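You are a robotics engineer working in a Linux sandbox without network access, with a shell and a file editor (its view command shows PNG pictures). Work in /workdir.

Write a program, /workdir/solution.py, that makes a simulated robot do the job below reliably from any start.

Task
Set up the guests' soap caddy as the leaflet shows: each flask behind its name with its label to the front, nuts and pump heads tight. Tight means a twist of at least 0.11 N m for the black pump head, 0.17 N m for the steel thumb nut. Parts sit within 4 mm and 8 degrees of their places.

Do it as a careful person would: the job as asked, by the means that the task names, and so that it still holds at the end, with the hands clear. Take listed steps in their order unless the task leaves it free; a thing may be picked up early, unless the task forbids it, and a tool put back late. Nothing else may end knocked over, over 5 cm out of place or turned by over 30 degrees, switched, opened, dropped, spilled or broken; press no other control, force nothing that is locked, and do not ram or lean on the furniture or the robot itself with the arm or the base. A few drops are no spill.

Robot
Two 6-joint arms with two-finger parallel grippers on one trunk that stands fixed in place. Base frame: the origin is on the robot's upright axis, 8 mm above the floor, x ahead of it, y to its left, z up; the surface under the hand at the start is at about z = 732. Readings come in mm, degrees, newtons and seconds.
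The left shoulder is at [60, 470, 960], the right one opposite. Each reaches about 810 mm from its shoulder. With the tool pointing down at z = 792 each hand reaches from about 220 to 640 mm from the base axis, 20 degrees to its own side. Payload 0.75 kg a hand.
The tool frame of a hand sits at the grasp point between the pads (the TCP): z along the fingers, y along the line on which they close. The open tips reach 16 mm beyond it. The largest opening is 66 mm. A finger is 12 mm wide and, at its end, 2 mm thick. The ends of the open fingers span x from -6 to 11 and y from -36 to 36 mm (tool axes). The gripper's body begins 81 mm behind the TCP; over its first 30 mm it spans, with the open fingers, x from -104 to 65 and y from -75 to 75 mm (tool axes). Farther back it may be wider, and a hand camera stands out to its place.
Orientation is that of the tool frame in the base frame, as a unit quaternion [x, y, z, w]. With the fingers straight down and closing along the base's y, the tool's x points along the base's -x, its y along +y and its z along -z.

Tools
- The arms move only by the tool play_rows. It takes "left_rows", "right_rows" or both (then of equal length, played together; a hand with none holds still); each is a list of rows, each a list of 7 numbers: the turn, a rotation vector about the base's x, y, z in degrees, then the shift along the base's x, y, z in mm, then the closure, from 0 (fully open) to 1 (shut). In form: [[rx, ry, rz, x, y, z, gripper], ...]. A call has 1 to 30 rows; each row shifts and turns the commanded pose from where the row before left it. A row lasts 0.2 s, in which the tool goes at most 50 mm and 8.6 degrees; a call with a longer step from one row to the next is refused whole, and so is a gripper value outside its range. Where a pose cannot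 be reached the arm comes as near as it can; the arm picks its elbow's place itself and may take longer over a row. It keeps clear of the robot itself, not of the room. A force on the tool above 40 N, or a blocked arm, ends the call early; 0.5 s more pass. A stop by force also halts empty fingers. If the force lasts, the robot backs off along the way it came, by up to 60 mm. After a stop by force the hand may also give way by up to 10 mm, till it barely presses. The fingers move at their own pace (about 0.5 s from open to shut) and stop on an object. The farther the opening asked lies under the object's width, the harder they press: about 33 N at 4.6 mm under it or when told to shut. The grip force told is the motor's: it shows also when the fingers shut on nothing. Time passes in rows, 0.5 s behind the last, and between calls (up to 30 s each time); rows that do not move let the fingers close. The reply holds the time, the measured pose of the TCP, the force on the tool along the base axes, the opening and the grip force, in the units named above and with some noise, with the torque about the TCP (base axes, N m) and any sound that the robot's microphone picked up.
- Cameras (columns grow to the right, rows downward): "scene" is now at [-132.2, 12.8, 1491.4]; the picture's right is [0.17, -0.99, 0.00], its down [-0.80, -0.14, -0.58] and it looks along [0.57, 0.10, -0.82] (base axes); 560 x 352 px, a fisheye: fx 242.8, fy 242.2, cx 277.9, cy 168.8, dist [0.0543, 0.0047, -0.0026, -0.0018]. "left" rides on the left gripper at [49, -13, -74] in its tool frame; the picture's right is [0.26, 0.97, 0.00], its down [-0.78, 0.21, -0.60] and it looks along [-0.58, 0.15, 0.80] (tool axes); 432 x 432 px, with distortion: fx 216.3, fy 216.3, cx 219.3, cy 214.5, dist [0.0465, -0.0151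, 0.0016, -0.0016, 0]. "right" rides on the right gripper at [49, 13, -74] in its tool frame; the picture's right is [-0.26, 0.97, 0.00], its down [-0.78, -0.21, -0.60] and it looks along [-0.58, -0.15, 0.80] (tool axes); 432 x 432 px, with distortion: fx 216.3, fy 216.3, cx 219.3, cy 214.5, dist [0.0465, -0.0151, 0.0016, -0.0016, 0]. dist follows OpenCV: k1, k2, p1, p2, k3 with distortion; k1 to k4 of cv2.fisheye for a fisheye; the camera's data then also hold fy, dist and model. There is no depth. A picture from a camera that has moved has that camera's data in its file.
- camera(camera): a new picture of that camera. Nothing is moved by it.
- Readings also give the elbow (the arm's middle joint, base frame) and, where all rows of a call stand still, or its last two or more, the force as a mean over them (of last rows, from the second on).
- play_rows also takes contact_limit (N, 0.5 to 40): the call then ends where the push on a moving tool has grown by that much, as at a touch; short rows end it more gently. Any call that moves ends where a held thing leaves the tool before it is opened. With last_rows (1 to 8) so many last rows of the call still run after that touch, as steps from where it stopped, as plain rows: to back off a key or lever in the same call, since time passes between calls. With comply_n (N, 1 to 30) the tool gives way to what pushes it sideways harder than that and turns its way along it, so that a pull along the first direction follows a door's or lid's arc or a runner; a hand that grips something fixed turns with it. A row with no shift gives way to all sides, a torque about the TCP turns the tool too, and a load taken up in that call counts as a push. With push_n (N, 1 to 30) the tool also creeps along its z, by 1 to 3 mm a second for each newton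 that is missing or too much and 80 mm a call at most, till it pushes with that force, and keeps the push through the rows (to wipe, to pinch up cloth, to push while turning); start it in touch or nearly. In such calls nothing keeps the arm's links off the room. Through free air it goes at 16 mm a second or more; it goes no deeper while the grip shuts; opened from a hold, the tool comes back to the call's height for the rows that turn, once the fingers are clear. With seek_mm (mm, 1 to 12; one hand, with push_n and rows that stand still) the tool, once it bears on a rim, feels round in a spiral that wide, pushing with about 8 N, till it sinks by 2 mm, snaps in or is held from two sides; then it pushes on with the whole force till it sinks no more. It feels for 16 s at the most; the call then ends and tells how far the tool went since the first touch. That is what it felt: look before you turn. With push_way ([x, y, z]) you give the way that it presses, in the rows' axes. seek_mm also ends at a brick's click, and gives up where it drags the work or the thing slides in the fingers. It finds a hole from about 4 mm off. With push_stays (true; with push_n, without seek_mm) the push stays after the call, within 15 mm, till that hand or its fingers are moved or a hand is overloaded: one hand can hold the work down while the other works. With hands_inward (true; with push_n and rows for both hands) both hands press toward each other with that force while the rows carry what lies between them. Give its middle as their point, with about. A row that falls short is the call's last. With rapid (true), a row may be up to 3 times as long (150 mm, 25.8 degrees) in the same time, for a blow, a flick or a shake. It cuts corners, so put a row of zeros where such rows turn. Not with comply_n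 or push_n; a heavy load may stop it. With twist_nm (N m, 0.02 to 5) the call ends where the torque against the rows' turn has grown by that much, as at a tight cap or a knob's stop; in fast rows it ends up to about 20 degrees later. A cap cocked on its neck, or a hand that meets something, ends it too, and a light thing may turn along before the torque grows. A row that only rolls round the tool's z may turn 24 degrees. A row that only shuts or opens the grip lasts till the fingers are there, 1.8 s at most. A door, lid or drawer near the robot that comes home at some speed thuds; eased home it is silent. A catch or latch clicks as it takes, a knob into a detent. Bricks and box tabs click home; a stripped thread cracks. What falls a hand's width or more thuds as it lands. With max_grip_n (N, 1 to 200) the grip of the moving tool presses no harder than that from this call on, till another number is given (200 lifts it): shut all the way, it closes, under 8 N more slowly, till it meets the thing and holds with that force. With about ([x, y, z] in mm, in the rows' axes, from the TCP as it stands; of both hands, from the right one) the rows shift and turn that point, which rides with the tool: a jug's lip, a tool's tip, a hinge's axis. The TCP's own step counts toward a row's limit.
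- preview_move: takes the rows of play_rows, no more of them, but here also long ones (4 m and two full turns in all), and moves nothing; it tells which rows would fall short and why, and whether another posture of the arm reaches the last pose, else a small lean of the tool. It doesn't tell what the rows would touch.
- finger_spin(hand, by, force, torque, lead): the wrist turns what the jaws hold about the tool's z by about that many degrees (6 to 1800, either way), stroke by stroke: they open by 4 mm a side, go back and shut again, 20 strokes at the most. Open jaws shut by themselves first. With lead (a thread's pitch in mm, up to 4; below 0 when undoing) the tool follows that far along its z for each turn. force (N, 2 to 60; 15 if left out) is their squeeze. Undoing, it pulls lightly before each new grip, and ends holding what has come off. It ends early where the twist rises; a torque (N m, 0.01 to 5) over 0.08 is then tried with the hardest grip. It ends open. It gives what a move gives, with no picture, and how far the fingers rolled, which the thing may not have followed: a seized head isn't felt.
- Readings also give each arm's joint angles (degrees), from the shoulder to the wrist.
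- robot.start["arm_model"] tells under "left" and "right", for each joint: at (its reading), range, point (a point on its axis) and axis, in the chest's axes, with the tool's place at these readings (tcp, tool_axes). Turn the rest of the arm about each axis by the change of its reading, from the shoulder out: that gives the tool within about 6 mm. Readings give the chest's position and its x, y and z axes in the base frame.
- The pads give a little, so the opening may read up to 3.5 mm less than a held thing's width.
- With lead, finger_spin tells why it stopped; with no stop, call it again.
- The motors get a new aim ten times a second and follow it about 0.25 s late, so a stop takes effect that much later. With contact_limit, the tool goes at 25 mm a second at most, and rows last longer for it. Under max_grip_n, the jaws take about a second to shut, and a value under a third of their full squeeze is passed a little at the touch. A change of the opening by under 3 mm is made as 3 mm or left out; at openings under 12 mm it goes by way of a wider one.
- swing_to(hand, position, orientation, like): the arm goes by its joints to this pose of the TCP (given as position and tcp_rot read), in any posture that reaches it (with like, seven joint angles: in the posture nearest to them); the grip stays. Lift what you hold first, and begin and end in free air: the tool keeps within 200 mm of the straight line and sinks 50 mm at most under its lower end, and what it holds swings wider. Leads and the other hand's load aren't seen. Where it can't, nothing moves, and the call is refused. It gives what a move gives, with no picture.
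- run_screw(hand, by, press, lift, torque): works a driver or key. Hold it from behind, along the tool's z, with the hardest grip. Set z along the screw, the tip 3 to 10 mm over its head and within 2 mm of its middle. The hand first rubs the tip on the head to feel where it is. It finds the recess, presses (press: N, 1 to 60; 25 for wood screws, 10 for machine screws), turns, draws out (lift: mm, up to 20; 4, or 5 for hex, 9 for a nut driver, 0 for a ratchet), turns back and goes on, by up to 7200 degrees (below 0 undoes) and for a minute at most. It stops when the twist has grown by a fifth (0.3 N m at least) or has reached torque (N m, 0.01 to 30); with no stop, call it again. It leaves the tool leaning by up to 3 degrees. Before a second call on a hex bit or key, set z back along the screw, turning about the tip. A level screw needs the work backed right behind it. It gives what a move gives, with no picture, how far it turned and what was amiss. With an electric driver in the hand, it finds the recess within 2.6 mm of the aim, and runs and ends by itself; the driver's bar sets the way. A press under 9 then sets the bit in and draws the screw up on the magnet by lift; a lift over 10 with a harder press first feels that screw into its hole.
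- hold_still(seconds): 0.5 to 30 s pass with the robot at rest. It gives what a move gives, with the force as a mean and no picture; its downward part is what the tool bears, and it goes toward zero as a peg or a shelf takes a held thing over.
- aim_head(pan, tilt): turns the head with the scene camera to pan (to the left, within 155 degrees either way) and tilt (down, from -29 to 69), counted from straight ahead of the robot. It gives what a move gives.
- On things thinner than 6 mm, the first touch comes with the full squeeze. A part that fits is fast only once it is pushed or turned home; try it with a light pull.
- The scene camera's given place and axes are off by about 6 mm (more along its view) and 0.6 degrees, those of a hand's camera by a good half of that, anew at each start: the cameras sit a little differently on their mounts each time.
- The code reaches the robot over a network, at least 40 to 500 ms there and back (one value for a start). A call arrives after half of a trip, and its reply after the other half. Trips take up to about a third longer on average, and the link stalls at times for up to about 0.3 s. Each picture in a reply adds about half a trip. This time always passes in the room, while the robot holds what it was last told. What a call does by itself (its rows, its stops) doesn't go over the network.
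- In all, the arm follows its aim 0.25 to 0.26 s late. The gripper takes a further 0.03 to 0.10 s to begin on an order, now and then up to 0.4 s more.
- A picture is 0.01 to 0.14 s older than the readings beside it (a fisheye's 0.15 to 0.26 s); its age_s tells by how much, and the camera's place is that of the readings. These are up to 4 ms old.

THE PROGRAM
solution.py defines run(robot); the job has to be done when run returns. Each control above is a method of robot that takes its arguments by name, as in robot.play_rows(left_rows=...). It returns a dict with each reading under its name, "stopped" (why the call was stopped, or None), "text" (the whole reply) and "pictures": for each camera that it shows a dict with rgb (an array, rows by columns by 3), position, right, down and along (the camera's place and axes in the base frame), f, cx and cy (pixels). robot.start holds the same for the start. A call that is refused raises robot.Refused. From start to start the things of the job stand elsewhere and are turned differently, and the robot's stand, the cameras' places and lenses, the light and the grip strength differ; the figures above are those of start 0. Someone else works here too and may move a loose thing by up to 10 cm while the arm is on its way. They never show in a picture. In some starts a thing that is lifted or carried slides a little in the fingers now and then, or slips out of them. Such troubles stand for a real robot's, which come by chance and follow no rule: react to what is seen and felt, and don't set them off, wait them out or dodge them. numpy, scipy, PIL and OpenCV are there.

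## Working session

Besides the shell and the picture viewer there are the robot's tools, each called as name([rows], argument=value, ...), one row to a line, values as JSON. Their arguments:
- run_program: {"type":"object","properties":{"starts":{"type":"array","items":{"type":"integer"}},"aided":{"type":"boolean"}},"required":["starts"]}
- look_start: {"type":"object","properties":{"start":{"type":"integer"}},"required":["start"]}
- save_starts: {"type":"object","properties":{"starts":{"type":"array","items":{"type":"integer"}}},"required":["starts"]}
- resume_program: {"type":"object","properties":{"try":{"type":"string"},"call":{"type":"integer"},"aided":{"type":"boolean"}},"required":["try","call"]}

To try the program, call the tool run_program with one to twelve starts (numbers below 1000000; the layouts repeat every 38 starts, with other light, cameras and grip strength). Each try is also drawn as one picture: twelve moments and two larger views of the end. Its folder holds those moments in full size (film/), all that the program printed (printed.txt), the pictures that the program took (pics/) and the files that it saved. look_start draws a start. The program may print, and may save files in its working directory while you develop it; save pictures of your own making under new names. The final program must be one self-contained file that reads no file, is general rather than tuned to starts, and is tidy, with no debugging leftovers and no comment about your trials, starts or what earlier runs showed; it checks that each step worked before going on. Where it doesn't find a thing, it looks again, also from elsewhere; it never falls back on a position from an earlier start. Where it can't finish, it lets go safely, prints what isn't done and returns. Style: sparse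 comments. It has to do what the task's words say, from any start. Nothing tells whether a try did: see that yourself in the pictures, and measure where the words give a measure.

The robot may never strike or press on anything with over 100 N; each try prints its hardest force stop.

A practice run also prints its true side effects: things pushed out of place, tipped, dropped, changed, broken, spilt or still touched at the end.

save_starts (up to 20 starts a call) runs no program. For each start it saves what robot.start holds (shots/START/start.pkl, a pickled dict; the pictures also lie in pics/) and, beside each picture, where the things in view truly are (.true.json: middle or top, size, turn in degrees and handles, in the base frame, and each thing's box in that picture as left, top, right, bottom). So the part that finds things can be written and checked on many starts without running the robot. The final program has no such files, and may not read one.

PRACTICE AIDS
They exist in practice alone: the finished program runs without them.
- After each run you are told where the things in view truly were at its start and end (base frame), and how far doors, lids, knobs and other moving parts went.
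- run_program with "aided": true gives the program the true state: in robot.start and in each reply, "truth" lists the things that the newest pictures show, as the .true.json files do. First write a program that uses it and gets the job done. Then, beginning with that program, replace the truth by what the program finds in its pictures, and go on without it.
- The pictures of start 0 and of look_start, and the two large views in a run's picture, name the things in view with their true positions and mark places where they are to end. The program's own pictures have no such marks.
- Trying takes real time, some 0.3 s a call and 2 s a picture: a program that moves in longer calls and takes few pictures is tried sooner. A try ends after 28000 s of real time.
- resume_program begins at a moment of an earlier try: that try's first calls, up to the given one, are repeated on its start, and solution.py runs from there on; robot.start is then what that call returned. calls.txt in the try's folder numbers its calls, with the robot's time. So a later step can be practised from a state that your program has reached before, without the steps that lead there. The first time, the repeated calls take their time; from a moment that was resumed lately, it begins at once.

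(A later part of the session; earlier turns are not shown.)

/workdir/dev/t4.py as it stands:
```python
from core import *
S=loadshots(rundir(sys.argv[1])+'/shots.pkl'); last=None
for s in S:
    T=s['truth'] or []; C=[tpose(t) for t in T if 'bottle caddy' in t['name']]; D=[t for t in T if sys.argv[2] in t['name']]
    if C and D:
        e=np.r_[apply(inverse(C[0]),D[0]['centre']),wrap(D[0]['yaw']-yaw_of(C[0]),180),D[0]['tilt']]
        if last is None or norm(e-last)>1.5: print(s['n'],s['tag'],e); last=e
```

```bash
cd /workdir; cat src/60_finder.py src/70_skills.py
```

```text
# ---------------------------------------------------------------- finding the things

BORNE_OUT = 0.09


# Where a hand takes its pictures of the table: x, y toward its own side, yaw outward and lean.
TOUR = [(430, 400, -70, 0), (380, 170, -20, 0), (280, 110, -10, -8), (380, 130, 55, 0)]
SEARCH_ORDER = ("caddy", *FLASKS, "plate", "dish", "leaflet", "stand", *PUMPS, *NUTS)


def attitudes(name):
    """Groups of ways in which a thing may rest over the table, the likelier first."""
    if name in PUMPS:
        return [LYING["pump"]]
    if name in FLASKS:
        return [[np.eye(4)], LYING["flask"][:1]]
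    return [[np.eye(4)] + [shift(0, 0, REST_TOP)] * (name == "plate")]


def perches(name):
    """The holes and seats in which a part may sit."""
    seats = [(task.holder, task.local) for step in STEPS for task in step if name in task.parts]
    return [("stand", shift(x, 0, STAND_TOP)) for x in SLOTS if name in PUMPS] + seats


class Finder(Rig):
    def __init__(self, robot):
        super().__init__(robot)
        self.handled = set()

    def views(self, pictures, tint):
        return [(picture, depth_map(picture, self.bodies(picture.camera), tint)) for picture in self.recalled(pictures)]

    def weigh(self, pictures, name):
        """Fits a thing to earlier pictures, the most telling first, and tells how strongly they bear it out."""
        matches = [self.match(picture, name) for picture in self.recalled(pictures)]
        order = ranked((-support(match), picture) for match, picture in zip(matches, pictures) if match.length > 20)
        if order and order[0][0] < 0:
            matches = [self.fit(picture, name, lenient=False) for picture in self.recalled(k for _, k in order)]
        return sum(map(support, matches)) / (sum(match.length ** 0.5 for match in matches) + 8)

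    def choose(self, pictures, name, holder, guesses, doubt):
        """Settles on the pose that the pictures bear out best, if they bear one out."""
        world = self.world
        world.forget(name)
        before = world.state()

        def trial(local):
            world.place(name, local, np.zeros(6), holder)
            world.loosen(name, doubt)
            result = (self.weigh(pictures, name), world.local[name], world.state())
            self.tried(name, result[0])
            world.restore(before)
            return result

        results = sorted(map(trial, guesses), key=lambda result: -result[0])
        results += [trial(local) for score, local, _ in results[:2] if score > max(results[0][0] - 0.05, 0)]
        score, _, state = max(results, key=lambda result: result[0], default=(0, None, None))
        # Any two long edges, such as those of the empty recess, look somewhat like the dish.
        found = score > BORNE_OUT * (2 if name == "dish" and holder not in HANDS else 1)
        if found:
            world.restore(state)
        return found

    def search(self, pictures, name):
        world = self.world
        world.forget(name)
        for holder, local in perches(name):
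            guesses = [local @ spin(yaw) for yaw in range(0, 360, 60 if name in PUMPS else 360)]
            doubt = (1, 1, 20 if name in PUMPS else 2, 1.5, 1.5, 0.5 if holder == "stand" else 3)
            if (holder in world.local and (holder == "stand" or name in self.handled)
                    and vacant(world, world.pose(holder) @ local) and self.choose(pictures, name, holder, guesses, doubt)):
                return True
        # The hands' cameras are known well enough for a search only after they have seen something.
        views = self.views(pictures if world.things() else pictures[:1], tint_of(name))
        for group in attitudes(name):
            table, lying = world.pose("table"), tilt_of(group[0]) > 5
            doubt = (6, 6, 10, 5, 5, 4) if lying else (0, 0, 10 if name in FLASKS else 3, 5, 5, 0.1)
            found = [(score, local) for attitude in group
                     for score, local in likely_poses(views, table[2, 3], world.table_edge, name, attitude, 5)
                     if vacant(world, table @ local, "rest")]
            guesses = [local for score, local in found if score > (0.4 if lying else 0.7) * max(k for k, _ in found)]
            if self.choose(pictures, name, "table", guesses, doubt if world.things() else (0, 0, 4, 25, 15, 0.1)):
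                if name in PUMPS:
                    self.choose(pictures, name, "table", [world.local[name] @ spin(k) for k in range(0, 360, 45)], doubt)
                if name == "plate" and "rest" not in world.local and world.local[name][2, 3] > REST_TOP / 2:
                    world.place("rest", shift(0, 0, -REST_TOP), (0.1, 0.1, 1, 2, 2, 0.1), name)
                    world.attach("rest", "table")
                return name in world.local
        return False

    def tour(self, offset):
        """Pictures of the whole table."""
        self.park(*HANDS)
        pictures = [self.picture("scene")]
        for hand, side in SIDE.items():
            if not self.load(hand):
                self.arms[hand].open_to(FULL_OPENING)
            for x, y, yaw, lean in TOUR:
                view = shift(x - offset, (y + offset) * side, 1070) @ spin((yaw - offset / 2) * side) @ turn(0, -lean, 0)
                self.travel(hand, self.world.within_reach(hand, view @ DOWNWARD))
                pictures.append(self.picture(hand))
            self.park(hand)
            pictures.append(self.picture(hand))
        return pictures

    def take_stock(self, pictures, trusted=()):
        """Checks the known things against the pictures and searches them for the others."""
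        world = self.world
        for name in SEARCH_ORDER:
            if name in world.local and name not in trusted:
                world.loosen(name, (0, 0, 2, 3, 3, 0))
                before = world.state()
                if self.weigh(pictures, name) < (0 if world.children(name) else BORNE_OUT):
                    world.restore(before)
                    world.forget(name)
        for name in SEARCH_ORDER:
            if name in ("caddy", "plate") and not self.handled:
                world.table_edge = table_edge(self.views(pictures, "bare"), world.pose("table")[2, 3])
            if name not in world.local:
                self.search(pictures, name)

    def close_ups(self, points, count, subject=None):
        """Pictures of the points from several sides."""
        self.park(*HANDS)
        options, pictures = [view for hand in HANDS for view in self.vantages(hand, points, subject)], []
        while options and len(pictures) < count:
            _, hand, tool, way = ranked(options)[0]
            self.park(other(hand))
            self.arms[hand].open_to(FULL_OPENING)
            self.travel(hand, tool)
            pictures.append(self.look(hand, [name for name in ("caddy", "stand") if name in self.world.local])[0])
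            options = [view for view in options if view[3] @ way < 0.82]
        return pictures

    def find_nozzle(self, picture, pump):
        """Corrects a pump's yaw if its nozzle is plainly elsewhere. Tells whether it was."""
        solids, others, doubt = SHAPES[pump], self.bodies(picture.camera, pump)[1:], vec(0.2, 0.2, 6, 0.5, 0.5, 0.5)
        poses = [self.world.pose(pump) @ spin(yaw) for yaw in range(0, 360, 20)]
        matches = (Match(picture, [(solids[3:5], k), (solids[:3], k)] + others, k, np.diag(doubt ** 2)) for k in poses)
        if support(next(matches)) > -0.3 or support(best := max(matches, key=support)) < 1.8:
            return False
        self.world.local[pump] = self.world.local[pump] @ spin(yaw_of(inverse(poses[0]) @ best.pose))
        return True

    def find_label(self, flask):
        """Looks at a flask from the side until only one of its faces can have the label."""
        for _ in range(3):
            signs, options = self.world.labels.get(flask, np.zeros(4)), []
            faces = np.nonzero(signs > signs[0] - 0.6)[0]
            for face, hand in itertools.product(faces, HANDS) if len(faces) > 1 else ():
                pose = self.world.pose(flask) @ spin(90 * face)
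                views = self.vantages(hand, apply(pose, box(11, (-23,), (55, 72, 90))), flask)
                options += [view for view in views if view[3] @ pose[:3, 1] > 0.33]
            if not options:
                return len(faces) == 1
            _, hand, tool, _ = ranked(options)[0]
            self.park(other(hand))
            self.travel(hand, tool)
            self.look(hand, ["caddy", flask])
        return False
# ---------------------------------------------------------------- handling the parts

class Worker(Finder):
    def __init__(self, robot):
        super().__init__(robot)
        self.grips, self.turned, self.shunned = {}, {}, []

    def held(self, name):
        """The grip in which a part is held now, if any."""
        hand = self.world.parent.get(name)
        return self.grips[hand]._replace(tool=inverse(self.world.local[name])) if hand in HANDS else None

    def has_hold(self, hand):
        width = self.grips[hand].handling.width
        return max(width / 2, width - 4) < self.arms[hand].opening < width + 4

    def watch(self, hand, name, points):
        """Brings a free hand's camera to where it sees most of the points. Tells whether it could."""
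        views = ranked(self.vantages(hand, points, name))
        if views:
            self.arms[hand].open_to(FULL_OPENING)
            self.travel(hand, views[0][2])
        return bool(views)

    def see(self, camera, name, *others):
        """Takes a picture and fits the thing. Tells whether it is where it was thought; None if it is out of view."""
        world, before = self.world, self.world.local[name]
        marks = [k for k in dict.fromkeys(("plate" if self.turned else "caddy", "stand", *others)) if k in world.local]
        picture, matches = self.look(camera, [k for k in marks if k != name] + [name])
        if others and (matches["whole"].score - 0.25) * matches["whole"].length < -20:
            raise Setback("the caddy is not where it was")
        if name in FLASKS and norm(step_between(before, world.local[name])[:3]) > 60:
            raise Setback(f"the label of the {name} is on another side")
        if name in PUMPS and world.parent[name] in FLASKS and self.find_nozzle(picture, name):
            raise Setback(f"the nozzle of the {name} has swung round")
        return fits(name, matches[name])

    def close_on(self, name, grip):
        arm = self.arms[grip.hand]
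        arm.settle(self.world.pose(name) @ grip.tool, PAD, within=1, tries=5)
        self.grips[grip.hand] = grip
        if norm(arm.miss(self.world.pose(name) @ grip.tool, PAD)[3:]) > 8:
            raise Setback(f"the hand does not get to the {name}")
        arm.open_to(0)
        if not self.has_hold(grip.hand):
            raise Setback(f"the grip missed the {name}")

    def grasp(self, name, grip, stages=(APPROACH - 10, 20, 0)):
        """Closes in on a part along the fingers, with a look before each stage."""
        world, arm = self.world, self.arms[grip.hand]
        arm.open_to(grip.handling.opening)
        self.travel(grip.hand, backed(world.pose(name) @ grip.tool, APPROACH))
        for distance in stages:
            world.loosen(name, (0, 0, 0.5, 1, 1, 0))
            if not self.see(grip.hand, name):
                raise Setback(f"the {name} is not where it was")
            arm.settle(backed(world.pose(name) @ grip.tool, distance), PAD, within=2, tries=3)
        if distance:
            arm.follow([backed(world.pose(name) @ grip.tool, distance * k / 3) for k in (2, 1, 0)], pace=10)
        self.close_on(name, grip)

    def withdraw(self, hand):
        """Opens the jaws and draws them back along the fingers, or upward where there is more room."""
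        arm, opening, room = self.arms[hand], self.grips[hand].handling.opening, Room(self.world)
        arm.open_to(opening)
        ways = [[self.world.within_reach(hand, away(arm.tool, APPROACH * k / 4), FULL_SPAN) for k in (1, 2, 3, 4)]
                for away in (backed, raised)]
        along, upward = (sum(room.crowding(bulk_for(opening), tool) for tool in way) for way in ways)
        if stopped := arm.follow(ways[int(upward + 1 < along)], pace=15):
            raise Setback(stopped)

    def take(self, name, hand, local):
        self.world.place(name, local, np.zeros(6), hand)
        self.world.loosen(name, vec(1.5, 2, 1.5, 1, 0.3, 1.5) * play_of(name))

    def pick(self, name, grip, aside):
        world, arm, holder = self.world, self.arms[grip.hand], self.world.parent[name]
        self.grasp(name, grip)
        self.handled.add(name)
        miss = apply(inverse(arm.tool) @ world.pose(name) @ grip.tool, PAD) - PAD
        self.take(name, grip.hand, shift(miss * vec(1, 0, 1)) @ inverse(grip.tool))
        start, lift = arm.tool, lift_from(holder, name)
        if holder in FLASKS or name in NUTS and holder == "caddy":
            self.swing(name, grip.hand, -3, -9, touching=True, pace=3)
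        stopped = len(aside) > 1 and arm.follow([step @ start for step in aside], pace=6)
        stopped = stopped or arm.follow([raised(aside[-1] @ start, lift * k / 6) for k in range(1, 7)], pace=12)
        if stopped or not self.see(grip.hand, name):
            raise Setback(f"the {name} did not come along")

    def carrying(self, name, holder, local, height=0.0):
        """The tool pose that has a held part at a height over a place, and the part's foot in the tool's frame."""
        grip = self.world.local[name]
        return raised(self.world.pose(holder) @ local @ inverse(grip), height), grip[:3, 3]

    def check_load(self, name, cameras, around=()):
        self.world.loosen(name, vec(0.2, 0.7, 0.2, 0.4, 0.05, 0.6) * play_of(name))
        seen = [self.see(camera, name, *around) for camera in cameras]
        if not self.has_hold(cameras[0]) or False in seen and True not in seen:
            raise Setback(f"the {name} is not in the hand as it was")

    def hover(self, name, holder, local, heights, cameras, around=()):
        """Brings a held part down over a place in stages, with looks in between."""
        arm = self.arms[cameras[0]]
        self.check_load(name, cameras, around)
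        for height in heights:
            above = -arm.miss(*self.carrying(name, holder, local))[5]
            if above > height + 30:
                arm.follow([self.carrying(name, holder, local, k)[0] for k in np.linspace(above, height, 7)[1:]], pace=15)
            arm.settle(*self.carrying(name, holder, local, np.clip(above, height - 5, height)), within=1.5)
            self.check_load(name, cameras, around)

    def put(self, name, hand, holder, local):
        world, arm, cameras = self.world, self.arms[hand], [hand]
        dipped = name == "dish" and holder == "caddy"
        start = local @ tipped(world.pose(holder) @ local, self.held(name), 0) if dipped else local
        self.travel(hand, self.carrying(name, holder, start, lift_from(holder, name))[0])
        if holder in ("table", "rest"):
            self.hover(name, holder, local, [14], cameras)
            arm.lower(*self.carrying(name, holder, local), entry=0, until=-4)
            self.trace("lowered", name, holder, local)
            height = -arm.miss(*self.carrying(name, holder, local))[5]
            if height > 8 + overhang(self.held(name)) * (name not in PUMPS):
                raise Setback(f"something is under the {name}")
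            world.local[name] = inverse(arm.tool) @ raised(world.pose(name), -height)
            return
        lift, entry = HANDLING[kind(name)][3:5]
        rim = apply(world.pose(holder) @ local, CORNERS[name][::2] * vec(0.7, 0.7, 0))
        if name not in PUMPS and self.watch(other(hand), name, np.r_[rim + UP * (entry + 4), rim + UP * (lift + 9)]):
            cameras.append(other(hand))
        around = [k for k in world.children("caddy") if k != "dish"] + ["caddy"]
        (self.nest if dipped else self.insert)(name, holder, local, cameras, around)

    def nest(self, name, holder, local, cameras, around):
        """Dips one corner of the dish into its recess and slides it home against the rim."""
        arm, seat = self.arms[cameras[0]], self.world.pose(holder) @ local
        start, *way = (local @ tipped(seat, self.held(name), offset) for offset in (-4.5, 0, 3.5))
        self.hover(name, holder, start, [20, 15], cameras, around)
        arm.lower(*self.carrying(name, holder, start), entry=6, until=-5)
        self.trace("lowered", name, holder, local)
        height = -arm.miss(*self.carrying(name, holder, start))[5]
        for aim in way:
            arm.follow([self.carrying(name, holder, aim, height - 1)[0]], pace=6, touching=True)
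            self.trace("down", name, holder, local)

    def insert(self, name, holder, local, cameras, around):
        """Lowers a part into a seat. Where it catches, it is lifted and tried again a little to one side."""
        world, arm = self.world, self.arms[cameras[0]]
        lift, entry, inside = HANDLING[kind(name)][3:]
        self.hover(name, holder, local, [lift - 8, 30, entry + 9] if name in PUMPS else [entry + 13, entry + 9], cameras, around)
        for k in range(10):
            aside = apply(spin(137.5 * k), (np.sqrt(k) * (2 if name in FLASKS else 1.1), 0, 0))
            aim = shift(aside) @ local @ spin(0.4 * wrap(k, 3))
            entered = arm.lower(*self.carrying(name, holder, aim), entry, inside)
            self.trace("lowered", name, holder, local)
            world.loosen("caddy", (0, 0, 0.4, 1, 1, 0))
            if entered:
                arm.seat(*self.carrying(name, holder, aim))
                self.check_load(name, cameras, around)
                self.trace("down", name, holder, local)
                if np.all(np.abs(step_between(local, world.pose(name, holder))[3:]) < (9, 9, 5)):
                    return
            arm.follow([self.carrying(name, holder, aim, entry + 13)[0]], pace=6)
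            self.check_load(name, cameras, around)
            planner = Planner(world, name, self.held(name))
            if not planner.direct([Move(0, None, holder, local, True)], planner.first).grip:
                raise Setback(f"the {name} has slid too far in the fingers")
        raise Setback(f"the {name} does not go into its place")

    def leave_on(self, holder, name):
        self.world.attach(name, holder)
        self.world.loosen(name, (1, 1, 1.5, 1.5, 1.5, 1.5))
        if holder != "table":
            self.world.loosen(holder, vec(0, 0, 0.3, 0.7, 0.7, 0) * (3 if name == "dish" else 1))

    def let_go(self, name, holder):
        hand = self.world.parent[name]
        self.arms[hand].relax()
        self.leave_on(holder, name)
        self.withdraw(hand)

    def bring(self, name, seats):
        """Sets a part into one of its seats, changing grips on the way if need be, and keeps hold of it."""
        for _ in range(4):
            planner = Planner(self.world, name, self.held(name), self.shunned)
            move = planner.best(seats)
            if not move.grip:
                raise Setback(f"no grip takes the {name} to its place")
            self.planned(name, move)
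            self.shunned.append(move.grip[:3])
            self.park(other(move.grip.hand))
            if not self.held(name):
                self.pick(name, move.grip, planner.direct(planner.exits, [(0, move.grip)]).aside)
            self.put(name, move.grip.hand, move.holder, move.local)
            self.shunned.pop()
            if move.final:
                return
            self.let_go(name, move.holder)
            self.see(move.grip.hand, name)
        raise Setback(f"the {name} does not get to its place")

    def swing(self, name, hand, angle, sink=0.0, **options):
        """Turns a hand clockwise about a part's axis. Gives how far it went and why it stopped."""
        arm, axis = self.arms[hand], self.world.pose(name)[:3, 3]
        start = arm.tool
        path = [shift(axis - UP * sink * share) @ spin(-angle * share) @ shift(-axis) @ start
                for share in np.linspace(0, 1, int(abs(angle) / 7.6) + 2)[1:]]
        path = itertools.takewhile(lambda tool: self.world.joints_at(hand, tool)[2] > JOINT_LOW[2] - 8, path)
        stopped = arm.follow(list(path) or [start], **options)
        return wrap(yaw_of(start @ inverse(arm.tool)) - angle / 2) + angle / 2, stopped

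    def stroke(self, name, task, hand, angle, firmly=False):
        """Turns a gripped part along its thread. Tells whether it was felt to resist."""
        world, arm, thread = self.world, self.arms[hand], THREADS[kind(name)]
        turned, stopped = self.swing(name, hand, angle, thread.pitch * angle / 360, touching=True,
                                     pace=5 if firmly else 30, twist_nm=thread.firm if firmly else thread.snug)
        twist = arm.twist
        if firmly and name in NUTS and not stopped:
            # The pads slip on a snug nut; a quick roll of the wrist draws it up further than a slow one.
            stopped = arm.play([np.r_[23 * world.reading[hand][:3, 2], 0, 0, 0]], rapid=True)
            turned, twist = turned + 23, (twist + arm.twist) / 2
        self.turned[task.title] += turned
        self.stroked(name, task, hand, angle, firmly, turned, stopped, twist)
        sunk = thread.pitch * min(self.turned[task.title], thread.angle) / 360
        yaw = yaw_of(world.local[name]) - turned * (name in PUMPS) * (0.5 if firmly else 1)
        doubt = (0.2, 0.2, 0.1 if name in NUTS else 7 if stopped or firmly else 3, 0.5, 0.5, 0.4)
        world.place(name, task.local @ shift(0, 0, -sunk) @ spin(yaw), doubt, task.holder)
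        if name in PUMPS:
            world.loosen(task.holder, (0.1, 0.1, 0.5, 0.3, 0.3, 0))
        world.loosen("caddy", (0, 0, 0.2, 0.5, 0.5, 0))
        if stopped and "torque" not in stopped:
            raise Setback(stopped)
        return bool(stopped) or (twist > 0.105 and name in NUTS if firmly else twist > 0.17 + 0.04 * (name in PUMPS))

    def screw(self, name, task, grip=None):
        """Runs a part down its thread and tightens it. It may be in a grip already."""
        thread, resists, proofs = THREADS[kind(name)], False, 0
        if grip:
            self.stroke(name, task, grip.hand, max(best_stroke(self.world, name, [(0, grip)], 100)[1], 25))
        for count in range(70):
            left = thread.angle - self.turned[task.title]
            firmly = resists or left < 10
            grip, angle = self.grip_anew(name, grip, 40 if firmly else left, look=firmly or count % 2 == 0)
            resists = self.stroke(name, task, grip.hand, min(angle, 14) if firmly else angle, firmly)
            proofs = proofs + 1 if firmly and resists else max(proofs - 1, 0)
            if proofs == (4 if name in NUTS else 2):
                return self.withdraw(grip.hand)
            if left < (-100 if name in NUTS else -35) and not proofs:
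                self.turned[task.title] = thread.angle - 60
        raise Setback(f"the {name} does not get tight")

    def grip_anew(self, name, before, wanted, look):
        """Takes the best grip for the next stroke, a little higher than for carrying. Gives it and how far it can turn."""
        options = [(cost + 0.7 * bool(before and before.hand != grip.hand), grip._replace(tool=raised(grip.tool, 1.5)))
                   for cost, grip in ways_to_hold(name) if 0 <= grip.lean < 55]
        grip, angle = best_stroke(self.world, name, options, wanted)
        if angle < 10:
            raise Setback(f"no grip turns the {name}")
        if name in NUTS and before and before[:3] == grip[:3]:
            self.turn_back(name, grip, look)
        else:
            if before:
                self.withdraw(before.hand)
            self.park(other(grip.hand))
            self.grasp(name, grip, [APPROACH])
        return grip, angle

    def turn_back(self, name, grip, look):
        """Opens the jaws and takes them round a nut to where their stroke starts."""
        world, arm = self.world, self.arms[grip.hand]
        arm.open_to(grip.handling.opening)
        rolled = arm.joints[5] - world.joints_at(grip.hand, world.pose(name) @ grip.tool)[5]
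        gone = wrap(yaw_of(world.pose(name) @ grip.tool @ inverse(arm.tool)) - rolled) + rolled
        arm.follow([world.pose(name) @ spin(-k) @ grip.tool for k in np.linspace(gone, 0, int(abs(gone) / 7.6) + 2)[1:]])
        if look and self.see(grip.hand, "plate", name) is False:
            raise Setback("the plate is not where it was")
        self.close_on(name, grip)
```

```bash
cd /workdir; cat src/48_search.py src/50_arms.py
```

```text
# ---------------------------------------------------------------- searching the table

CELL = 3
GRID = np.stack(np.mgrid[120:930:CELL, -840:780:CELL], axis=-1).astype(np.float32)
SYMMETRY = {"dish": 180, "plate": 180, "stand": 180, "flask": 90, "nut": 1}


def tint_of(name):
    finish = FINISHES[SHAPES[name][0].finish]
    return finish if finish in TINTS else None


def depth_map(picture, bodies, tint):
    """How far one sees past the known bodies; not at all where they have the tint that is sought."""
    rows, columns = picture.free.shape
    pixels = np.stack(np.meshgrid(np.arange(1.5, columns, 4), np.arange(1.5, rows, 4)), axis=-1)
    depth, finish, _ = cast(bodies, picture.pose[:3, 3], picture.rays(pixels))
    depth[np.array([name.split()[0] == tint for name in FINISHES])[finish]] = 0
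    depth = np.minimum(depth, 2000).astype(np.float32).reshape(pixels.shape[:2])
    return cv2.resize(cv2.erode(depth, np.ones((3, 3))), (columns, rows), interpolation=cv2.INTER_NEAREST)


def plan_view(picture, depth, tint, height):
    """A picture laid on the grid at a height: where it shows, and its tint or its edges' doubled angles."""
    points = np.dstack([GRID, np.full(GRID.shape[:2], height, np.float32)])
    pixels = picture.project(points).astype(np.float32)
    shown = picture.shows(points) & (sample(depth, pixels) > norm(points - picture.pose[:3, 3], axis=2) - 5)
    if tint:
        return shown, shown * sample(picture.tint(tint), pixels)
    tone = sample(picture.tone, cv2.resize(pixels, None, fx=2, fy=2)) * np.float32([1, 2, 2])
    slope = (cv2.Scharr(tone, cv2.CV_32F, 0, 1) + 1j * cv2.Scharr(tone, cv2.CV_32F, 1, 0)) / 32
    edges = np.sum(slope ** 2, axis=2) / (np.sum(np.abs(slope) ** 2, axis=2) + (0.012 + picture.grain) ** 2)
    return shown, shown * edges.reshape(len(GRID), 2, -1, 2).mean((1, 3))


def table_edge(views, floor):
    """The outline of the table top."""
    shown, bare = (sum(k) for k in zip(*[plan_view(*view, "bare", floor) for view in views]))
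    bare = cv2.morphologyEx(np.uint8(bare > 0.45 * shown + 0.4), cv2.MORPH_OPEN, np.ones((7, 7)))
    return cv2.convexHull(GRID[bare == bare.max()])


def label_signs(picture, bodies, flask):
    """For each face of the first body: up to 1 if it shows a label, down to -1 if it is bare."""
    patch = np.stack(np.meshgrid(np.linspace(-11, 11, 5), -22.6, np.linspace(52, 92, 7)), axis=-1).reshape(-1, 3)
    eye, tint, signs = picture.pose[:3, 3], picture.tint(tint_of(flask)), np.zeros(4)
    for face in range(4):
        pose = bodies[0][1] @ spin(90 * face)
        points = apply(pose, patch)
        rays = unit(points - eye)
        facing = np.mean(rays @ pose[:3, 1])
        seen = picture.shows(points) & (cast(bodies, eye, rays)[0] > norm(points - eye, axis=1) - 3)
        if facing > 0.08 and seen.mean() > 0.3:
            sign = np.clip(1.25 - 5 * sample(tint, picture.project(points[seen])).mean(), -1, 1)
            signs[face] = sign * seen.mean() * np.clip(4 * facing - 0.7 if sign > 0 else 3 * facing - 0.2, 0, 1)
    return signs


def stencil(name, attitude):
    """Level layers of points, with weights for a tint or with doubled angles for edges."""
    tint, solids = tint_of(name), SHAPES[name]
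    if tint:
        solids = [solid for solid in solids if FINISHES[solid.finish] == tint]
        corners = apply(attitude, np.concatenate([solid.points for solid in solids]))
        low, high = corners.min(0), corners.max(0)
        plane = np.stack(np.mgrid[low[0] - 12:high[0] + 12:1.5, low[1] - 12:high[1] + 12:1.5, 0:1], axis=-1)[:, :, 0]
        planes = [plane + height * UP for height in low[2] + (high[2] - low[2]) * vec(0.12, 0.38, 0.64, 0.9)]
        inside = enclosed(solids, attitude, planes)
        for plane, section in zip(planes, inside):
            ring = (cv2.distanceTransform(np.uint8(~section), cv2.DIST_L2, 3) < 7) & ~section
            weights = (section - (0.8 if name in PUMPS else 0.5) * ring * section.sum() / ring.sum()) / inside.sum()
            yield plane[0, 0, 2], plane[section | ring], weights[section | ring]
        return
    ends = apply(attitude, np.concatenate([solid.edges(apply(inverse(attitude), 1e4 * UP)) for solid in solids if solid.drawn]))
    ends = ends[np.abs(ends[:, 0, 2] - ends[:, 1, 2]) < 0.5]
    lines = [np.linspace(a, b, int(norm(a - b)) + 2) for a, b in ends]
    points, ways = np.concatenate([line[1:] for line in lines]), np.concatenate([np.diff(line, axis=0) for line in lines])
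    weights = (unit(ways) @ [1j, -1, 0]) ** 2 * norm(ways, axis=1) / norm(ways, axis=1).sum()
    for height in np.unique(points[:, 2].round()):
        layer = points[:, 2].round() == height
        if layer.mean() > 0.15:
            yield height, points[layer], weights[layer]


def likely_poses(views, floor, area, name, attitude, count):
    """The places on the table where a thing in this attitude agrees best with (picture, depth map) views."""
    tint, layers, peaks = tint_of(name), [], []
    for height, points, weights in stencil(name, attitude):
        shown, cue = (sum(k) for k in zip(*[plan_view(*view, tint, floor + height) for view in views]))
        fields = np.float32([cue.real, cue.imag, shown] / (shown + 1.5) ** (0.3 if tint else 1))
        layers.append((points, weights, [cv2.GaussianBlur(field, (0, 0), 0.6) for field in fields]))
    radius = max(norm(points[:, :2], axis=1).max() for points, _, _ in layers)
    period, half = SYMMETRY.get(kind(name), 360) if tilt_of(attitude) < 5 else 360, int(radius / CELL) + 1
    allowed = cv2.fillConvexPoly(np.zeros(GRID.shape[:2], np.float32), np.int32((area - GRID[0, 0])[..., ::-1] / CELL), 1)
    for yaw in np.linspace(0, period, int(period * RAD * radius / (10 if tint else 5 + radius / 60)) + 1, endpoint=False):
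        score = np.zeros(GRID.shape[:2], np.float32)
        for points, weights, fields in layers:
            cells = tuple(np.rint(apply(spin(yaw), points)[:, :2].T / CELL).astype(int) + half)
            turned = weights * np.exp(2j * yaw * RAD * (not tint))
            for field, values in zip(fields, (turned.real, turned.imag, -0.08 * np.abs(weights))):
                kernel = np.zeros((2 * half + 1,) * 2, np.float32)
                np.add.at(kernel, cells, values)
                score += cv2.filter2D(field, -1, kernel, borderType=cv2.BORDER_CONSTANT) if values.any() else 0
        score *= allowed
        for _ in range(count):
            i, j = np.unravel_index(score.argmax(), score.shape)
            peaks.append((score[i, j], GRID[i, j], yaw))
            score[max(i - 6, 0):i + 7, max(j - 6, 0):j + 7] = 0
    chosen = []
    for score, point, yaw in sorted(peaks, key=lambda peak: -peak[0]):
        if all(norm(point - at) > max(radius / 2, 18) or abs(wrap(yaw - turned, period)) > 30 for _, at, turned in chosen):
            chosen.append((score, point, yaw))
    return [(score, shift(*point, 0) @ spin(yaw) @ attitude) for score, point, yaw in chosen[:count]]
# ---------------------------------------------------------------- moving an arm

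TOUCH = 9  # An upward force in N that the joints' friction does not reach.


class Setback(Exception):
    """A step did not work and has to be tried anew."""


def lead_for(hand, joints, way):
    """How far each joint's command has to lead it, against friction and weight, to move it this way."""
    frames = arm_frames(hand, joints)
    load = (frames[4][:2, 3] + frames[6][:2, 3]) / 2
    friction = vec(0.13, 0.47 + 0.00165 * norm(load - frames[0][:2, 3]), 0.3, 0.15, 0.22, 0.1)
    return friction * (np.sign(way) - vec(0, 1, 1, 0, 0, 0))


class Arm:
    def __init__(self, rig, hand):
        self.rig, self.world, self.hand = rig, rig.world, hand
        self.lead, self.closure = lead_for(hand, self.joints, 0), 0.0

    @property
    def tool(self):
        return self.world.pose(self.hand)

    @property
    def opening(self):
        return self.rig.readings[self.hand + "_grip_width"]

    @property
    def twist(self):
        return self.rig.readings[self.hand + "_torque"][2]

    @property
    def pressure(self):
        return self.rig.readings[self.hand + "_wrist_force"][2]

    @property
    def joints(self):
        return joints_for(self.hand, self.world.reading[self.hand])

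    def play(self, steps, **options):
        rows = [[*map(float, step), self.closure] for step in steps]
        for first in range(0, len(rows), 30):
            stopped = self.rig.call("play_rows", **{self.hand + "_rows": rows[first:first + 30]}, **options)
            if stopped:
                self.lead = np.zeros(6)
                return stopped
        return None

    def open_to(self, opening, **options):
        self.closure = float(np.clip(1 - opening / FULL_OPENING, 0, 1))
        self.play(np.zeros((3, 6)), **options)

    def drive(self, targets, pace=30.0, care=0.9, touching=False, **options):
        """Moves through joint angles, leading each joint by its friction. Tells why it stopped early."""
        joints, lead, steps = self.joints, self.lead, []

        def advance(start, change, stride):
            step = step_between(*[arm_frames(self.hand, k)[-1] for k in (start, start + change)])
            count = int(max(norm(step[3:]) / stride, norm(step[:3]) / min(8, stride / 2))) + 1
            steps.extend([step / count] * count)

        for target in targets:
            if target[2] < min(JOINT_LOW[2] - 12, joints[2]):
                raise Setback(f"the {self.hand} hand cannot reach so far")
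            change = wrap(target - joints)
            slack = (lead_for(self.hand, target, change) - lead) * care * (np.abs(change) > 0.02)
            early = slack * (np.abs(slack).max() > 0.45 and not touching)
            if early.any():
                advance(joints + lead, early, 35)
            advance(joints + lead + early, change + slack - early, pace)
            joints, lead = joints + change, lead + slack
        stopped = self.play(steps + [np.zeros(6)] * 2, **options)
        if not stopped:
            short = wrap(joints - self.joints)
            self.lead = lead + short
            if not touching:
                moved = ((change - short) * np.sign(change) > 0.05) & (np.abs(change) > 0.02)
                low, high, moving = (lead_for(self.hand, joints, way) for way in (-1, 1, change))
                self.lead = np.where(moved, moving, np.clip(self.lead, low, high))
        return stopped

    def follow(self, path, **options):
        return self.drive([self.world.joints_at(self.hand, tool) for tool in path], **options)

    def miss(self, goal, point):
        """The turn that is missing to the goal, and the shift of a point in the tool's frame."""
        return np.r_[step_between(self.tool, goal)[:3], apply(goal, point) - apply(self.tool, point)]

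    def trim(self, goal, point, sink=0.0, **options):
        """A fine move of a point toward the upright through its goal. The shoulder, which sticks most, only ever sinks."""
        weights, joints, step = vec(0.5, 0.5, 2, 3, 3, 0.1 + bool(sink)), self.joints, self.miss(goal, point)
        gain = np.linalg.solve(twists(apply(self.tool, point)), joint_twists(arm_frames(self.hand, joints)))
        solver = np.linalg.pinv(gain * vec(1, bool(sink), 0, 1, 1, 1) * weights[:, None], 1e-4) * weights
        return self.drive([joints + solver @ np.r_[0.85 * step[:5], -sink]], care=0.8, **options)

    def lower(self, goal, point, entry, until):
        """Sinks a point toward its goal in short steps, each aimed anew. Tells whether it got low enough."""
        heights, waits = [-self.miss(goal, point)[5]], 0
        while len(heights) < 25 and heights[-1] > until:
            steps = 3 if heights[-1] < entry + 4 else 7
            if self.pressure > TOUCH or len(heights) > steps and heights[-1 - steps] - heights[-1] < 2:
                self.lead[1] += 0.3 * (1 if self.pressure > TOUCH else steps)
                break
            aiming = waits < 3 and entry + 1.5 < heights[-1] < entry + 7 and norm(self.miss(goal, point)[2:5]) > 0.9
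            stopped = self.trim(goal, point, 0 if aiming else 2.7)
            if stopped:
                raise Setback(stopped)
            if aiming:
                heights, waits = [], waits + 1
            heights.append(-self.miss(goal, point)[5])
            self.rig.tried("step", self.miss(goal, point))
        return heights[-1] <= until

    def seat(self, goal, point):
        """Takes a point that is past the entry down to the bottom, and wiggles it where it sticks."""
        for k in range(14):
            height = -self.miss(goal, point)[5]
            if height < 5:
                self.follow([raised(goal, -2)], pace=6, care=0.7, touching=True)
                return
            if self.pressure > TOUCH:
                self.trim(shift(apply(spin(137.5 * k), (3, 0, 0))) @ goal, point, touching=True)
            else:
                self.follow([raised(goal, max(height - 8, 2))], pace=6, care=0.7)
            self.rig.tried("step", np.r_[self.miss(goal, point), self.pressure])
        self.relax()

    def relax(self):
        """Stops pressing."""
        joints = self.joints
        lead = np.clip(self.lead, lead_for(self.hand, joints, -1), lead_for(self.hand, joints, 1))
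        lead = (lead + lead_for(self.hand, joints, 0)) / 2
        step, self.lead = step_between(*[arm_frames(self.hand, joints + k)[-1] for k in (self.lead, lead)]), lead
        self.play([step / 3] * 3)

    def settle(self, goal, point, within, tries=4):
        """Brings a point of the tool's frame over its place at the goal."""
        for _ in range(tries):
            miss = self.miss(goal, point)
            if norm(miss[3:]) > 3 or norm(miss[:2]) > 1.2:
                stopped = self.follow([goal], care=0.85)
            elif norm(miss[2:5]) > within:
                stopped = self.trim(goal, point)
            else:
                return
            if stopped:
                raise Setback(stopped)
            if self.pressure > TOUCH:
                goal = raised(goal, max(2 - self.miss(goal, point)[5], 0))
                self.follow([goal], care=0.85)


GOOD_FIT = 0.38


def support(match):
    return (match.score - GOOD_FIT) * match.length ** 0.5


def fits(name, match):
    """Whether a match shows the thing; None if it is out of view. A nut's lower edges fade into its shadow."""
    return bool(match.score > GOOD_FIT - 0.08 * (name in NUTS)) if match.length > 20 else None


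def play_of(name):
    """A nut is too light to swing between the pads, and too small for a picture to tell its tilt."""
    return np.repeat([0.3 if name in NUTS else 1, 1], 3)


def park_pose(hand):
    return shift(270, 410 * SIDE[hand], 1090) @ DOWNWARD


def other(hand):
    return HANDS[hand == "left"]


class Rig:
    """The robot, its latest readings and what is known of the world."""

    def __init__(self, robot):
        self.robot, self.world, self.readings, self.mounts = robot, World(), {}, dict(CAMERA_MOUNT)
        self.note(robot.start)
        self.arms = {hand: Arm(self, hand) for hand in HANDS}

    def note(self, readings):
        self.readings = readings
        for hand in HANDS:
            turned = Rotation.from_quat(readings[hand + "_tcp_rot"]).as_rotvec(degrees=True)
            self.world.read(hand, shift(readings[hand + "_position"]) @ turn(turned))

    def call(self, control, **arguments):
        self.note(getattr(self.robot, control)(**arguments))
        return self.readings["stopped"]

    def snap(self, camera):
        return Picture(camera, self.robot.camera(camera=camera)["pictures"][camera], self.readings)

    def load(self, hand):
        return next(iter(self.world.children(hand)), None)

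    def travel(self, hand, goal):
        world, arm, partner, load = self.world, self.arms[hand], self.arms[other(hand)], self.load(hand)
        if norm(step_between(arm.tool, goal)) < 12:
            return
        room = Room(world, [load], [arm_points(partner.hand, partner.tool, partner.opening)])
        bulk = Bulk(arm.opening, apply(world.local[load], CORNERS[load]) if load else None)
        way = route(world, room, bulk, hand, goal)
        if way is None:
            raise Setback(f"no clear way for the {hand} hand")
        stopped = arm.drive(way, pace=25 if load else 35)
        if stopped:
            raise Setback(stopped)

    def park(self, *hands):
        for hand in hands:
            if norm(step_between(self.arms[hand].tool, park_pose(hand))) > 40:
                self.travel(hand, park_pose(hand))

    def vantages(self, hand, points, subject=None):
        """Poses of a free hand from which its camera sees the points, with costs and directions of view."""
        world, partner, middle = self.world, self.arms[other(hand)], np.mean(points, axis=0)
        room = Room(world, more=[arm_points(partner.hand, raised(partner.tool, k), FULL_OPENING) for k in (0, -50)])
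        bulk, bodies = bulk_for(FULL_OPENING), self.bodies(hand, subject)[bool(subject):]
        for turned, lean, distance in itertools.product(range(-120, 121, 20), (0, 20, 35, 50, 62), (130, 170, 220, 280, 360)):
            bearing = heading(middle - SHOULDER[hand]) + turned
            tool = shift(middle) @ spin(bearing) @ turn(0, -lean, 0) @ DOWNWARD @ shift(0.2 * distance - 32, 0, -distance)
            cost = world.strain(hand, tool)
            if cost < 1.5 and room.gaps(bulk, tool).min() > 30 and abs(backed(tool, HAND_LENGTH)[1, 3]) < 640:
                eye = apply(tool, CAMERA_MOUNT[hand][:3, 3])
                hidden = cast(bodies, eye, unit(points - eye))[0] < norm(points - eye, axis=1) - 10
                cost += 4 * hidden.mean() + distance / 120 + abs(lean - 45) / 50 + (turned / 90) ** 2
                yield cost, hand, tool, unit(middle - eye)

    def bodies(self, camera, *first):
        names = sorted(self.world.things(), key=lambda name: name not in first)
        bodies = [(SHAPES[name], self.world.pose(name)) for name in names] + [(PLATFORM, np.eye(4))]
        for hand, arm in self.arms.items():
            if hand != camera:
                frames = arm_frames(hand, joints_for(hand, arm.tool))
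                bodies += finger_bodies(arm.tool, arm.opening) + [(HAND, arm.tool), (LINK, frames[1]), (LINK, frames[2])]
        return bodies

    def picture(self, camera):
        picture = self.snap(camera)
        if camera in HANDS:
            self.align(picture)
            picture.cover(finger_bodies(self.world.pose(camera), self.arms[camera].opening), 3)
        else:
            self.world.place("scene camera", picture.pose, (0.6, 0.6, 0.6, 5, 5, 8))
        return picture

    def align(self, picture):
        if picture.camera in HANDS:
            self.world.read(picture.camera, picture.given_pose @ inverse(self.mounts[picture.camera]))
        picture.pose = self.world.pose(picture.camera + " camera")

    def recalled(self, pictures):
        """Goes through earlier pictures, with the arms in the filter put where they were for each."""
        latest = self.readings
        for picture in pictures:
            self.note(picture.readings)
            self.align(picture)
            yield picture
        self.note(latest)

    def gauge_camera(self, hand):
        """Finds a hand camera's place on its mount from the fingers in its picture."""
        world, name = self.world, hand + " camera"
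        picture = self.snap(hand)
        self.mounts[hand] = world.local[name] = inverse(world.reading[hand]) @ picture.given_pose
        picture.pose, tool = world.pose(name), world.pose(hand)
        match = Match(picture, finger_bodies(tool, self.arms[hand].opening), tool, world.doubt(hand, name, tool), 2)
        if match.score > 0.3:
            world.correct(world.relative_gain(hand, name, tool), match.information, match.evidence)
        return match.score > 0.3

    def match(self, picture, name, *borne):
        camera, pose = picture.camera + " camera", self.world.pose(name)
        picture.pose, doubt = self.world.pose(camera), self.world.doubt(name, camera, pose)
        return Match(picture, self.bodies(picture.camera, name, *borne), pose, doubt, 1 + len(borne))

    def accept(self, picture, name, match, weight=1):
        camera = picture.camera + " camera"
        gain = self.world.relative_gain(name, camera, self.world.pose(name))
        self.world.correct(gain, weight * match.information, weight * match.evidence)
        picture.pose = self.world.pose(camera)

    def match_leniently(self, picture, name, *borne):
        """Allows for a slip or a nudge if that makes a thing fit much better."""
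        world, match = self.world, self.match(picture, name, *borne)
        if match.length > 20 and match.score < 0.6 and world.parent[name] in ("table", "rest", *HANDS):
            covariance = world.covariance.copy()
            slip = (2, 7, 1, 2, 0.3, 1.5) if name in ("dish", "plate") else vec(2, 9, 2, 5, 0.3, 6) * play_of(name)
            world.loosen(name, slip if world.parent[name] in HANDS else (0, 0, 4, 7, 7, 0))
            second = self.match(picture, name, *borne)
            if second.score > max(match.score + 0.15, 0.45) and second.length > 0.7 * match.length:
                return second
            world.covariance = covariance
        return match

    def fit(self, picture, name, lenient=True):
        """Corrects a thing's pose by the picture."""
        match = (self.match_leniently if lenient else self.match)(picture, name)
        if fits(name, match):
            self.accept(picture, name, match)
            if name in FLASKS:
                self.world.note_label(name, label_signs(picture, self.bodies(picture.camera, name), name))
        return match

    def look(self, camera, names):
        """Takes a picture, finds the caddy as a whole, since any touch may drag it, and then fits each thing."""
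        picture, matches = self.picture(camera), {}
        if "caddy" in self.world.local:
            whole = matches["whole"] = self.match_leniently(picture, *self.world.family("caddy"))
            if fits("caddy", whole):
                self.accept(picture, "caddy", whole, 0.05)
        return picture, matches | {name: self.fit(picture, name, lenient=name != "caddy") for name in names}
```

```bash
cd /workdir/dev; cat p.sh; ./p.sh 062_start413 'Setback|plan|CHECK|finished|tried' 170 | head -70; cat show.py; cat off.py
```

```text
#!/bin/bash
# p.sh RUN [grep-pattern] [width] [keep errors]
f=$(ls -d /workdir/runs/$1* | tail -1)/log.txt
if [ -n "$4" ]; then cat $f; else sed -E 's/ e\[[^]]*\]//g' $f; fi | sed -E 's/\| stand [^|]*//; s/\.0([],])/\1/g; s/  +/ /g; s/\[ /[/g' | grep -v ' plain$' | grep -E "${2:-.}" | cut -c1-${3:-170}
** CHECKPOINT 7 t 12.6 cpu 1 recover
** CHECKPOINT 32 t 53.4 cpu 57 recovered
** CHECKPOINT 77 t 145.0 cpu 60 done drip dish
** CHECKPOINT 127 t 216.7 cpu 64 done orange flask
** CHECKPOINT 171 t 281.9 cpu 67 done pink flask
** CHECKPOINT 218 t 348.8 cpu 70 done teal flask
Setback at the lock plate: stopped in row 15 (right hand): the held thing left the tool; the commanded pose is now the measured one
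** CHECKPOINT 234 t 385.5 cpu 75 recover
** CHECKPOINT 263 t 434.8 cpu 87 recovered
Setback at the lock plate: the plate is not where it was
** CHECKPOINT 269 t 460.0 cpu 90 recover
** CHECKPOINT 296 t 506.5 cpu 93 recovered
Setback at the lock plate: the plate is not where it was
** CHECKPOINT 300 t 521.4 cpu 96 recover
** CHECKPOINT 327 t 572.1 cpu 99 recovered
Setback at the lock plate: the plate is not where it was
** CHECKPOINT 331 t 587.9 cpu 102 recover
** CHECKPOINT 358 t 633.8 cpu 105 recovered
Setback at the lock plate: the plate is not where it was
** CHECKPOINT 362 t 648.9 cpu 108 recover
** CHECKPOINT 389 t 697.9 cpu 111 recovered
** CHECKPOINT 461 t 804.6 cpu 120 done lock plate
** CHECKPOINT 617 t 1148.1 cpu 128 done left thumb nut
** CHECKPOINT 771 t 1479.1 cpu 137 done right thumb nut
** CHECKPOINT 868 t 1664.5 cpu 143 done pump head on the teal flask
** CHECKPOINT 967 t 1855.7 cpu 149 done pump head on the pink flask
** CHECKPOINT 1061 t 2033.6 cpu 155 done pump head on the orange flask
** CHECKPOINT 1069 t 2050.4 cpu 155 end
from core import *
S=loadshots(rundir(sys.argv[1])+'/shots.pkl'); idx=eval(sys.argv[2]); sz=int(sys.argv[3]) if len(sys.argv)>3 else 432; nc=int(sys.argv[4]) if len(sys.argv)>4 else 4; opt=sys.argv[5] if len(sys.argv)>5 else ''
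ims=[]
for i in idx:
    if i>=len(S): break
    s=S[i]; p=Picture(s['hand'],s['pic'],None); p.free=np.unpackbits(s['free']).reshape(p.free.shape)*1.
    roi=np.concatenate([m[0] for m in s['marks']]) if 'z' in opt and s['marks'] else np.array([[130,110],[310,290]]) if 'c' in opt else None
    ims.append(draw(p,[] if 'n' in opt else s['marks'],(sz,sz),roi,text=f"{s['n']} {s['tag']}"))
montage(ims,nc); print(len(S))
from core import *
def state(run,call=None):
    d=rundir(run); call=call or min(int(f.split('_')[-1][:-4]) for f in glob.glob(d+'/state_*.pkl') if int(f.split('_')[-1][:-4])>20)
    W,A,D=pickle.load(open(d+f'/state_{call}.pkl','rb')); w=World(); w.__dict__.update(W); return w
def why(w,name,n=12,hand=None):
    room=Room(w,[name]); out=[]
    for c,g in ways_to_hold(name):
        if hand and g.hand!=hand: continue
        t=w.pose(name)@g.tool; J=[w.joints_at(g.hand,a) for a in (t,raised(t,28),backed(t,56))]
        m=min(np.minimum(j-JOINT_LOW,JOINT_HIGH-j).min() for j in J); gaps=np.min([room.gaps(bulk_for(g.handling.opening),a) for a in (t,raised(t,25),backed(t,28))],axis=0)
        out.append((-min(m,3)-min(gaps.min(),3),g.hand,g.lean,g.tool[:3,3],J[0],m,gaps.min(),gaps.argmin()))
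    for o in sorted(out,key=lambda k:k[0])[:n]: print(*o[1:5],'margin %.0f gap %.0f piece %d'%o[5:])
class Off(Job):
    def __init__(self,run,call=None):
        d=rundir(run); self.dir=d; cs=sorted(int(f.split('_')[-1][:-4]) for f in glob.glob(d+'/state_*.pkl')); call=call or cs[0]
        self.S=[s for s in loadshots(d+'/shots.pkl') if int(s['tag'][1:].split(']')[0])>call]
        class R: start=self.S[0]['reply']
        super().__init__(R); W,A,D=pickle.load(open(d+f'/state_{call}.pkl','rb')); self.world.__dict__.update(W); self.__dict__.update(D); self.scores=[]; self.txt=[]
    def snap(self,camera): return Picture(camera,self.cur['pic'],self.readings)
    def pics(self,S):
        out=[]
        for s in S: self.cur=s; self.note(s['reply']); out.append(self.picture(s['hand']))
        self.T={t['name']+str(np.round(np.array(t['centre'])/20)):t for s in S for t in s['truth'] or []}.values()
        return out
    def tour_pics(self):
        i=next(k for k,s in enumerate(self.S) if s['hand']=='scene'); j=next((k for k,s in enumerate(self.S) if k>i and (s['tag'].split()[2:] or s['hand']=='scene')),None)
        return self.pics(self.S[i:j])
    def tried(self,name,v): self.scores.append((v,self.world.pose(name)[:3,3]))
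    def search(self,pics,name):
        self.scores=[]; ok=super().search(pics,name); w=self.world
        if not self.scores: return ok
        v,p=max(self.scores,key=lambda k:k[0]); o=[k for k,q in self.scores if norm(p-q)>25]
        c=[tpose(t) for t in self.T if KIND.get(t['name'],'?') in name]; e=min([norm(k[:3,3]-p) for k in c],default=0)
        self.txt.append(f'{name[:2] if name in FLASKS else kind(name)[:2]} {v*100:.0f}'+(f'/{max(o)*100:.0f}' if o else '')+('' if ok else ' NO')+(f' e{e:.0f}' if e>14 else '')); return ok
```

```bash
cd /workdir/dev; timeout 100 python3 t4.py 062_start413 lock | head -30 | cut -c1-160; grep -n -E "^#?(7[0-9]|8[0-2]|93|105) " ../runs/062_start413/log.txt | head -5; ./p.sh 062_start413 . 200 | sed -n '/done teal flask/,/CHECKPOINT 269/p' | head -50; timeout 100 python3 show.py 062_start413 "[80,93,105]" 432 3
```

```text
0 [10] scene  [   8.5 -144.9   17.    16.     0. ]
68 [233] right plate [ -15.9 -121.3   49.     0.     1. ]
69 [241] scene  [-35.8 -71.6  11.   -1.  157. ]
132 [402] left plate [-33.7 -72.6  40.   -1.  158. ]
133 [404] left plate [-325.7  -21.7   29.     1.   179. ]
134 [407] left plate [-323.7  -18.7   15.     1.   180. ]
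135 [419] left plate [-323.7  -18.7    3.     1.   180. ]
139 [431] left plate [-324.7  -19.7   31.     1.   179. ]
140 [436] left plate [ -2.5  26.  166.    0.  180. ]
142 [439] left plate [  0.6  25.  166.    0.  180. ]
146 [455] left plate [  0.5  26.  134.    0.  180. ]
151:#70 [244] left plain
152:#71 [246] left plain
153:#72 [248] left plain
154:#73 [250] left plain
155:#74 [252] left plain
** CHECKPOINT 218 t 348.8 cpu 70 done teal flask
== [218] plate right lean 30 w37 to table cost 14.6 [530. -200. 0.] -90 False
#65 [223] right plate 0.70/873/1.8
#66 [226] right plate 0.68/879/0.4
#67 [228] right plate 0.69/838/0.9
#68 [233] right plate 0.81/671/0.3
!! [234] play_rows stopped in row 15 (right hand): the held thing left the tool; the commanded pose is now the measured one []
Setback at the lock plate: stopped in row 15 (right hand): the held thing left the tool; the commanded pose is now the measured one
** CHECKPOINT 234 t 385.5 cpu 75 recover
 choose plate caddy [-0.09] False
 choose plate table [0.26, 0.26] True [268.5 32.3 749.5] 
** CHECKPOINT 263 t 434.8 cpu 87 recovered
== [263] plate left lean 0 w37 to table cost 10.5 [330. 320. 0.] 90 False
#80 [267] left whole 0.43/792/3.1 | caddy 0.19/399/3.3 | plate 0.38/873/1.9
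#81 [269] left whole 0.43/774/2.7 | caddy 0.13/399/2.9 | plate 0.38/868/0.9
Setback at the lock plate: the plate is not where it was
** CHECKPOINT 269 t 460.0 cpu 90 recover
245
```

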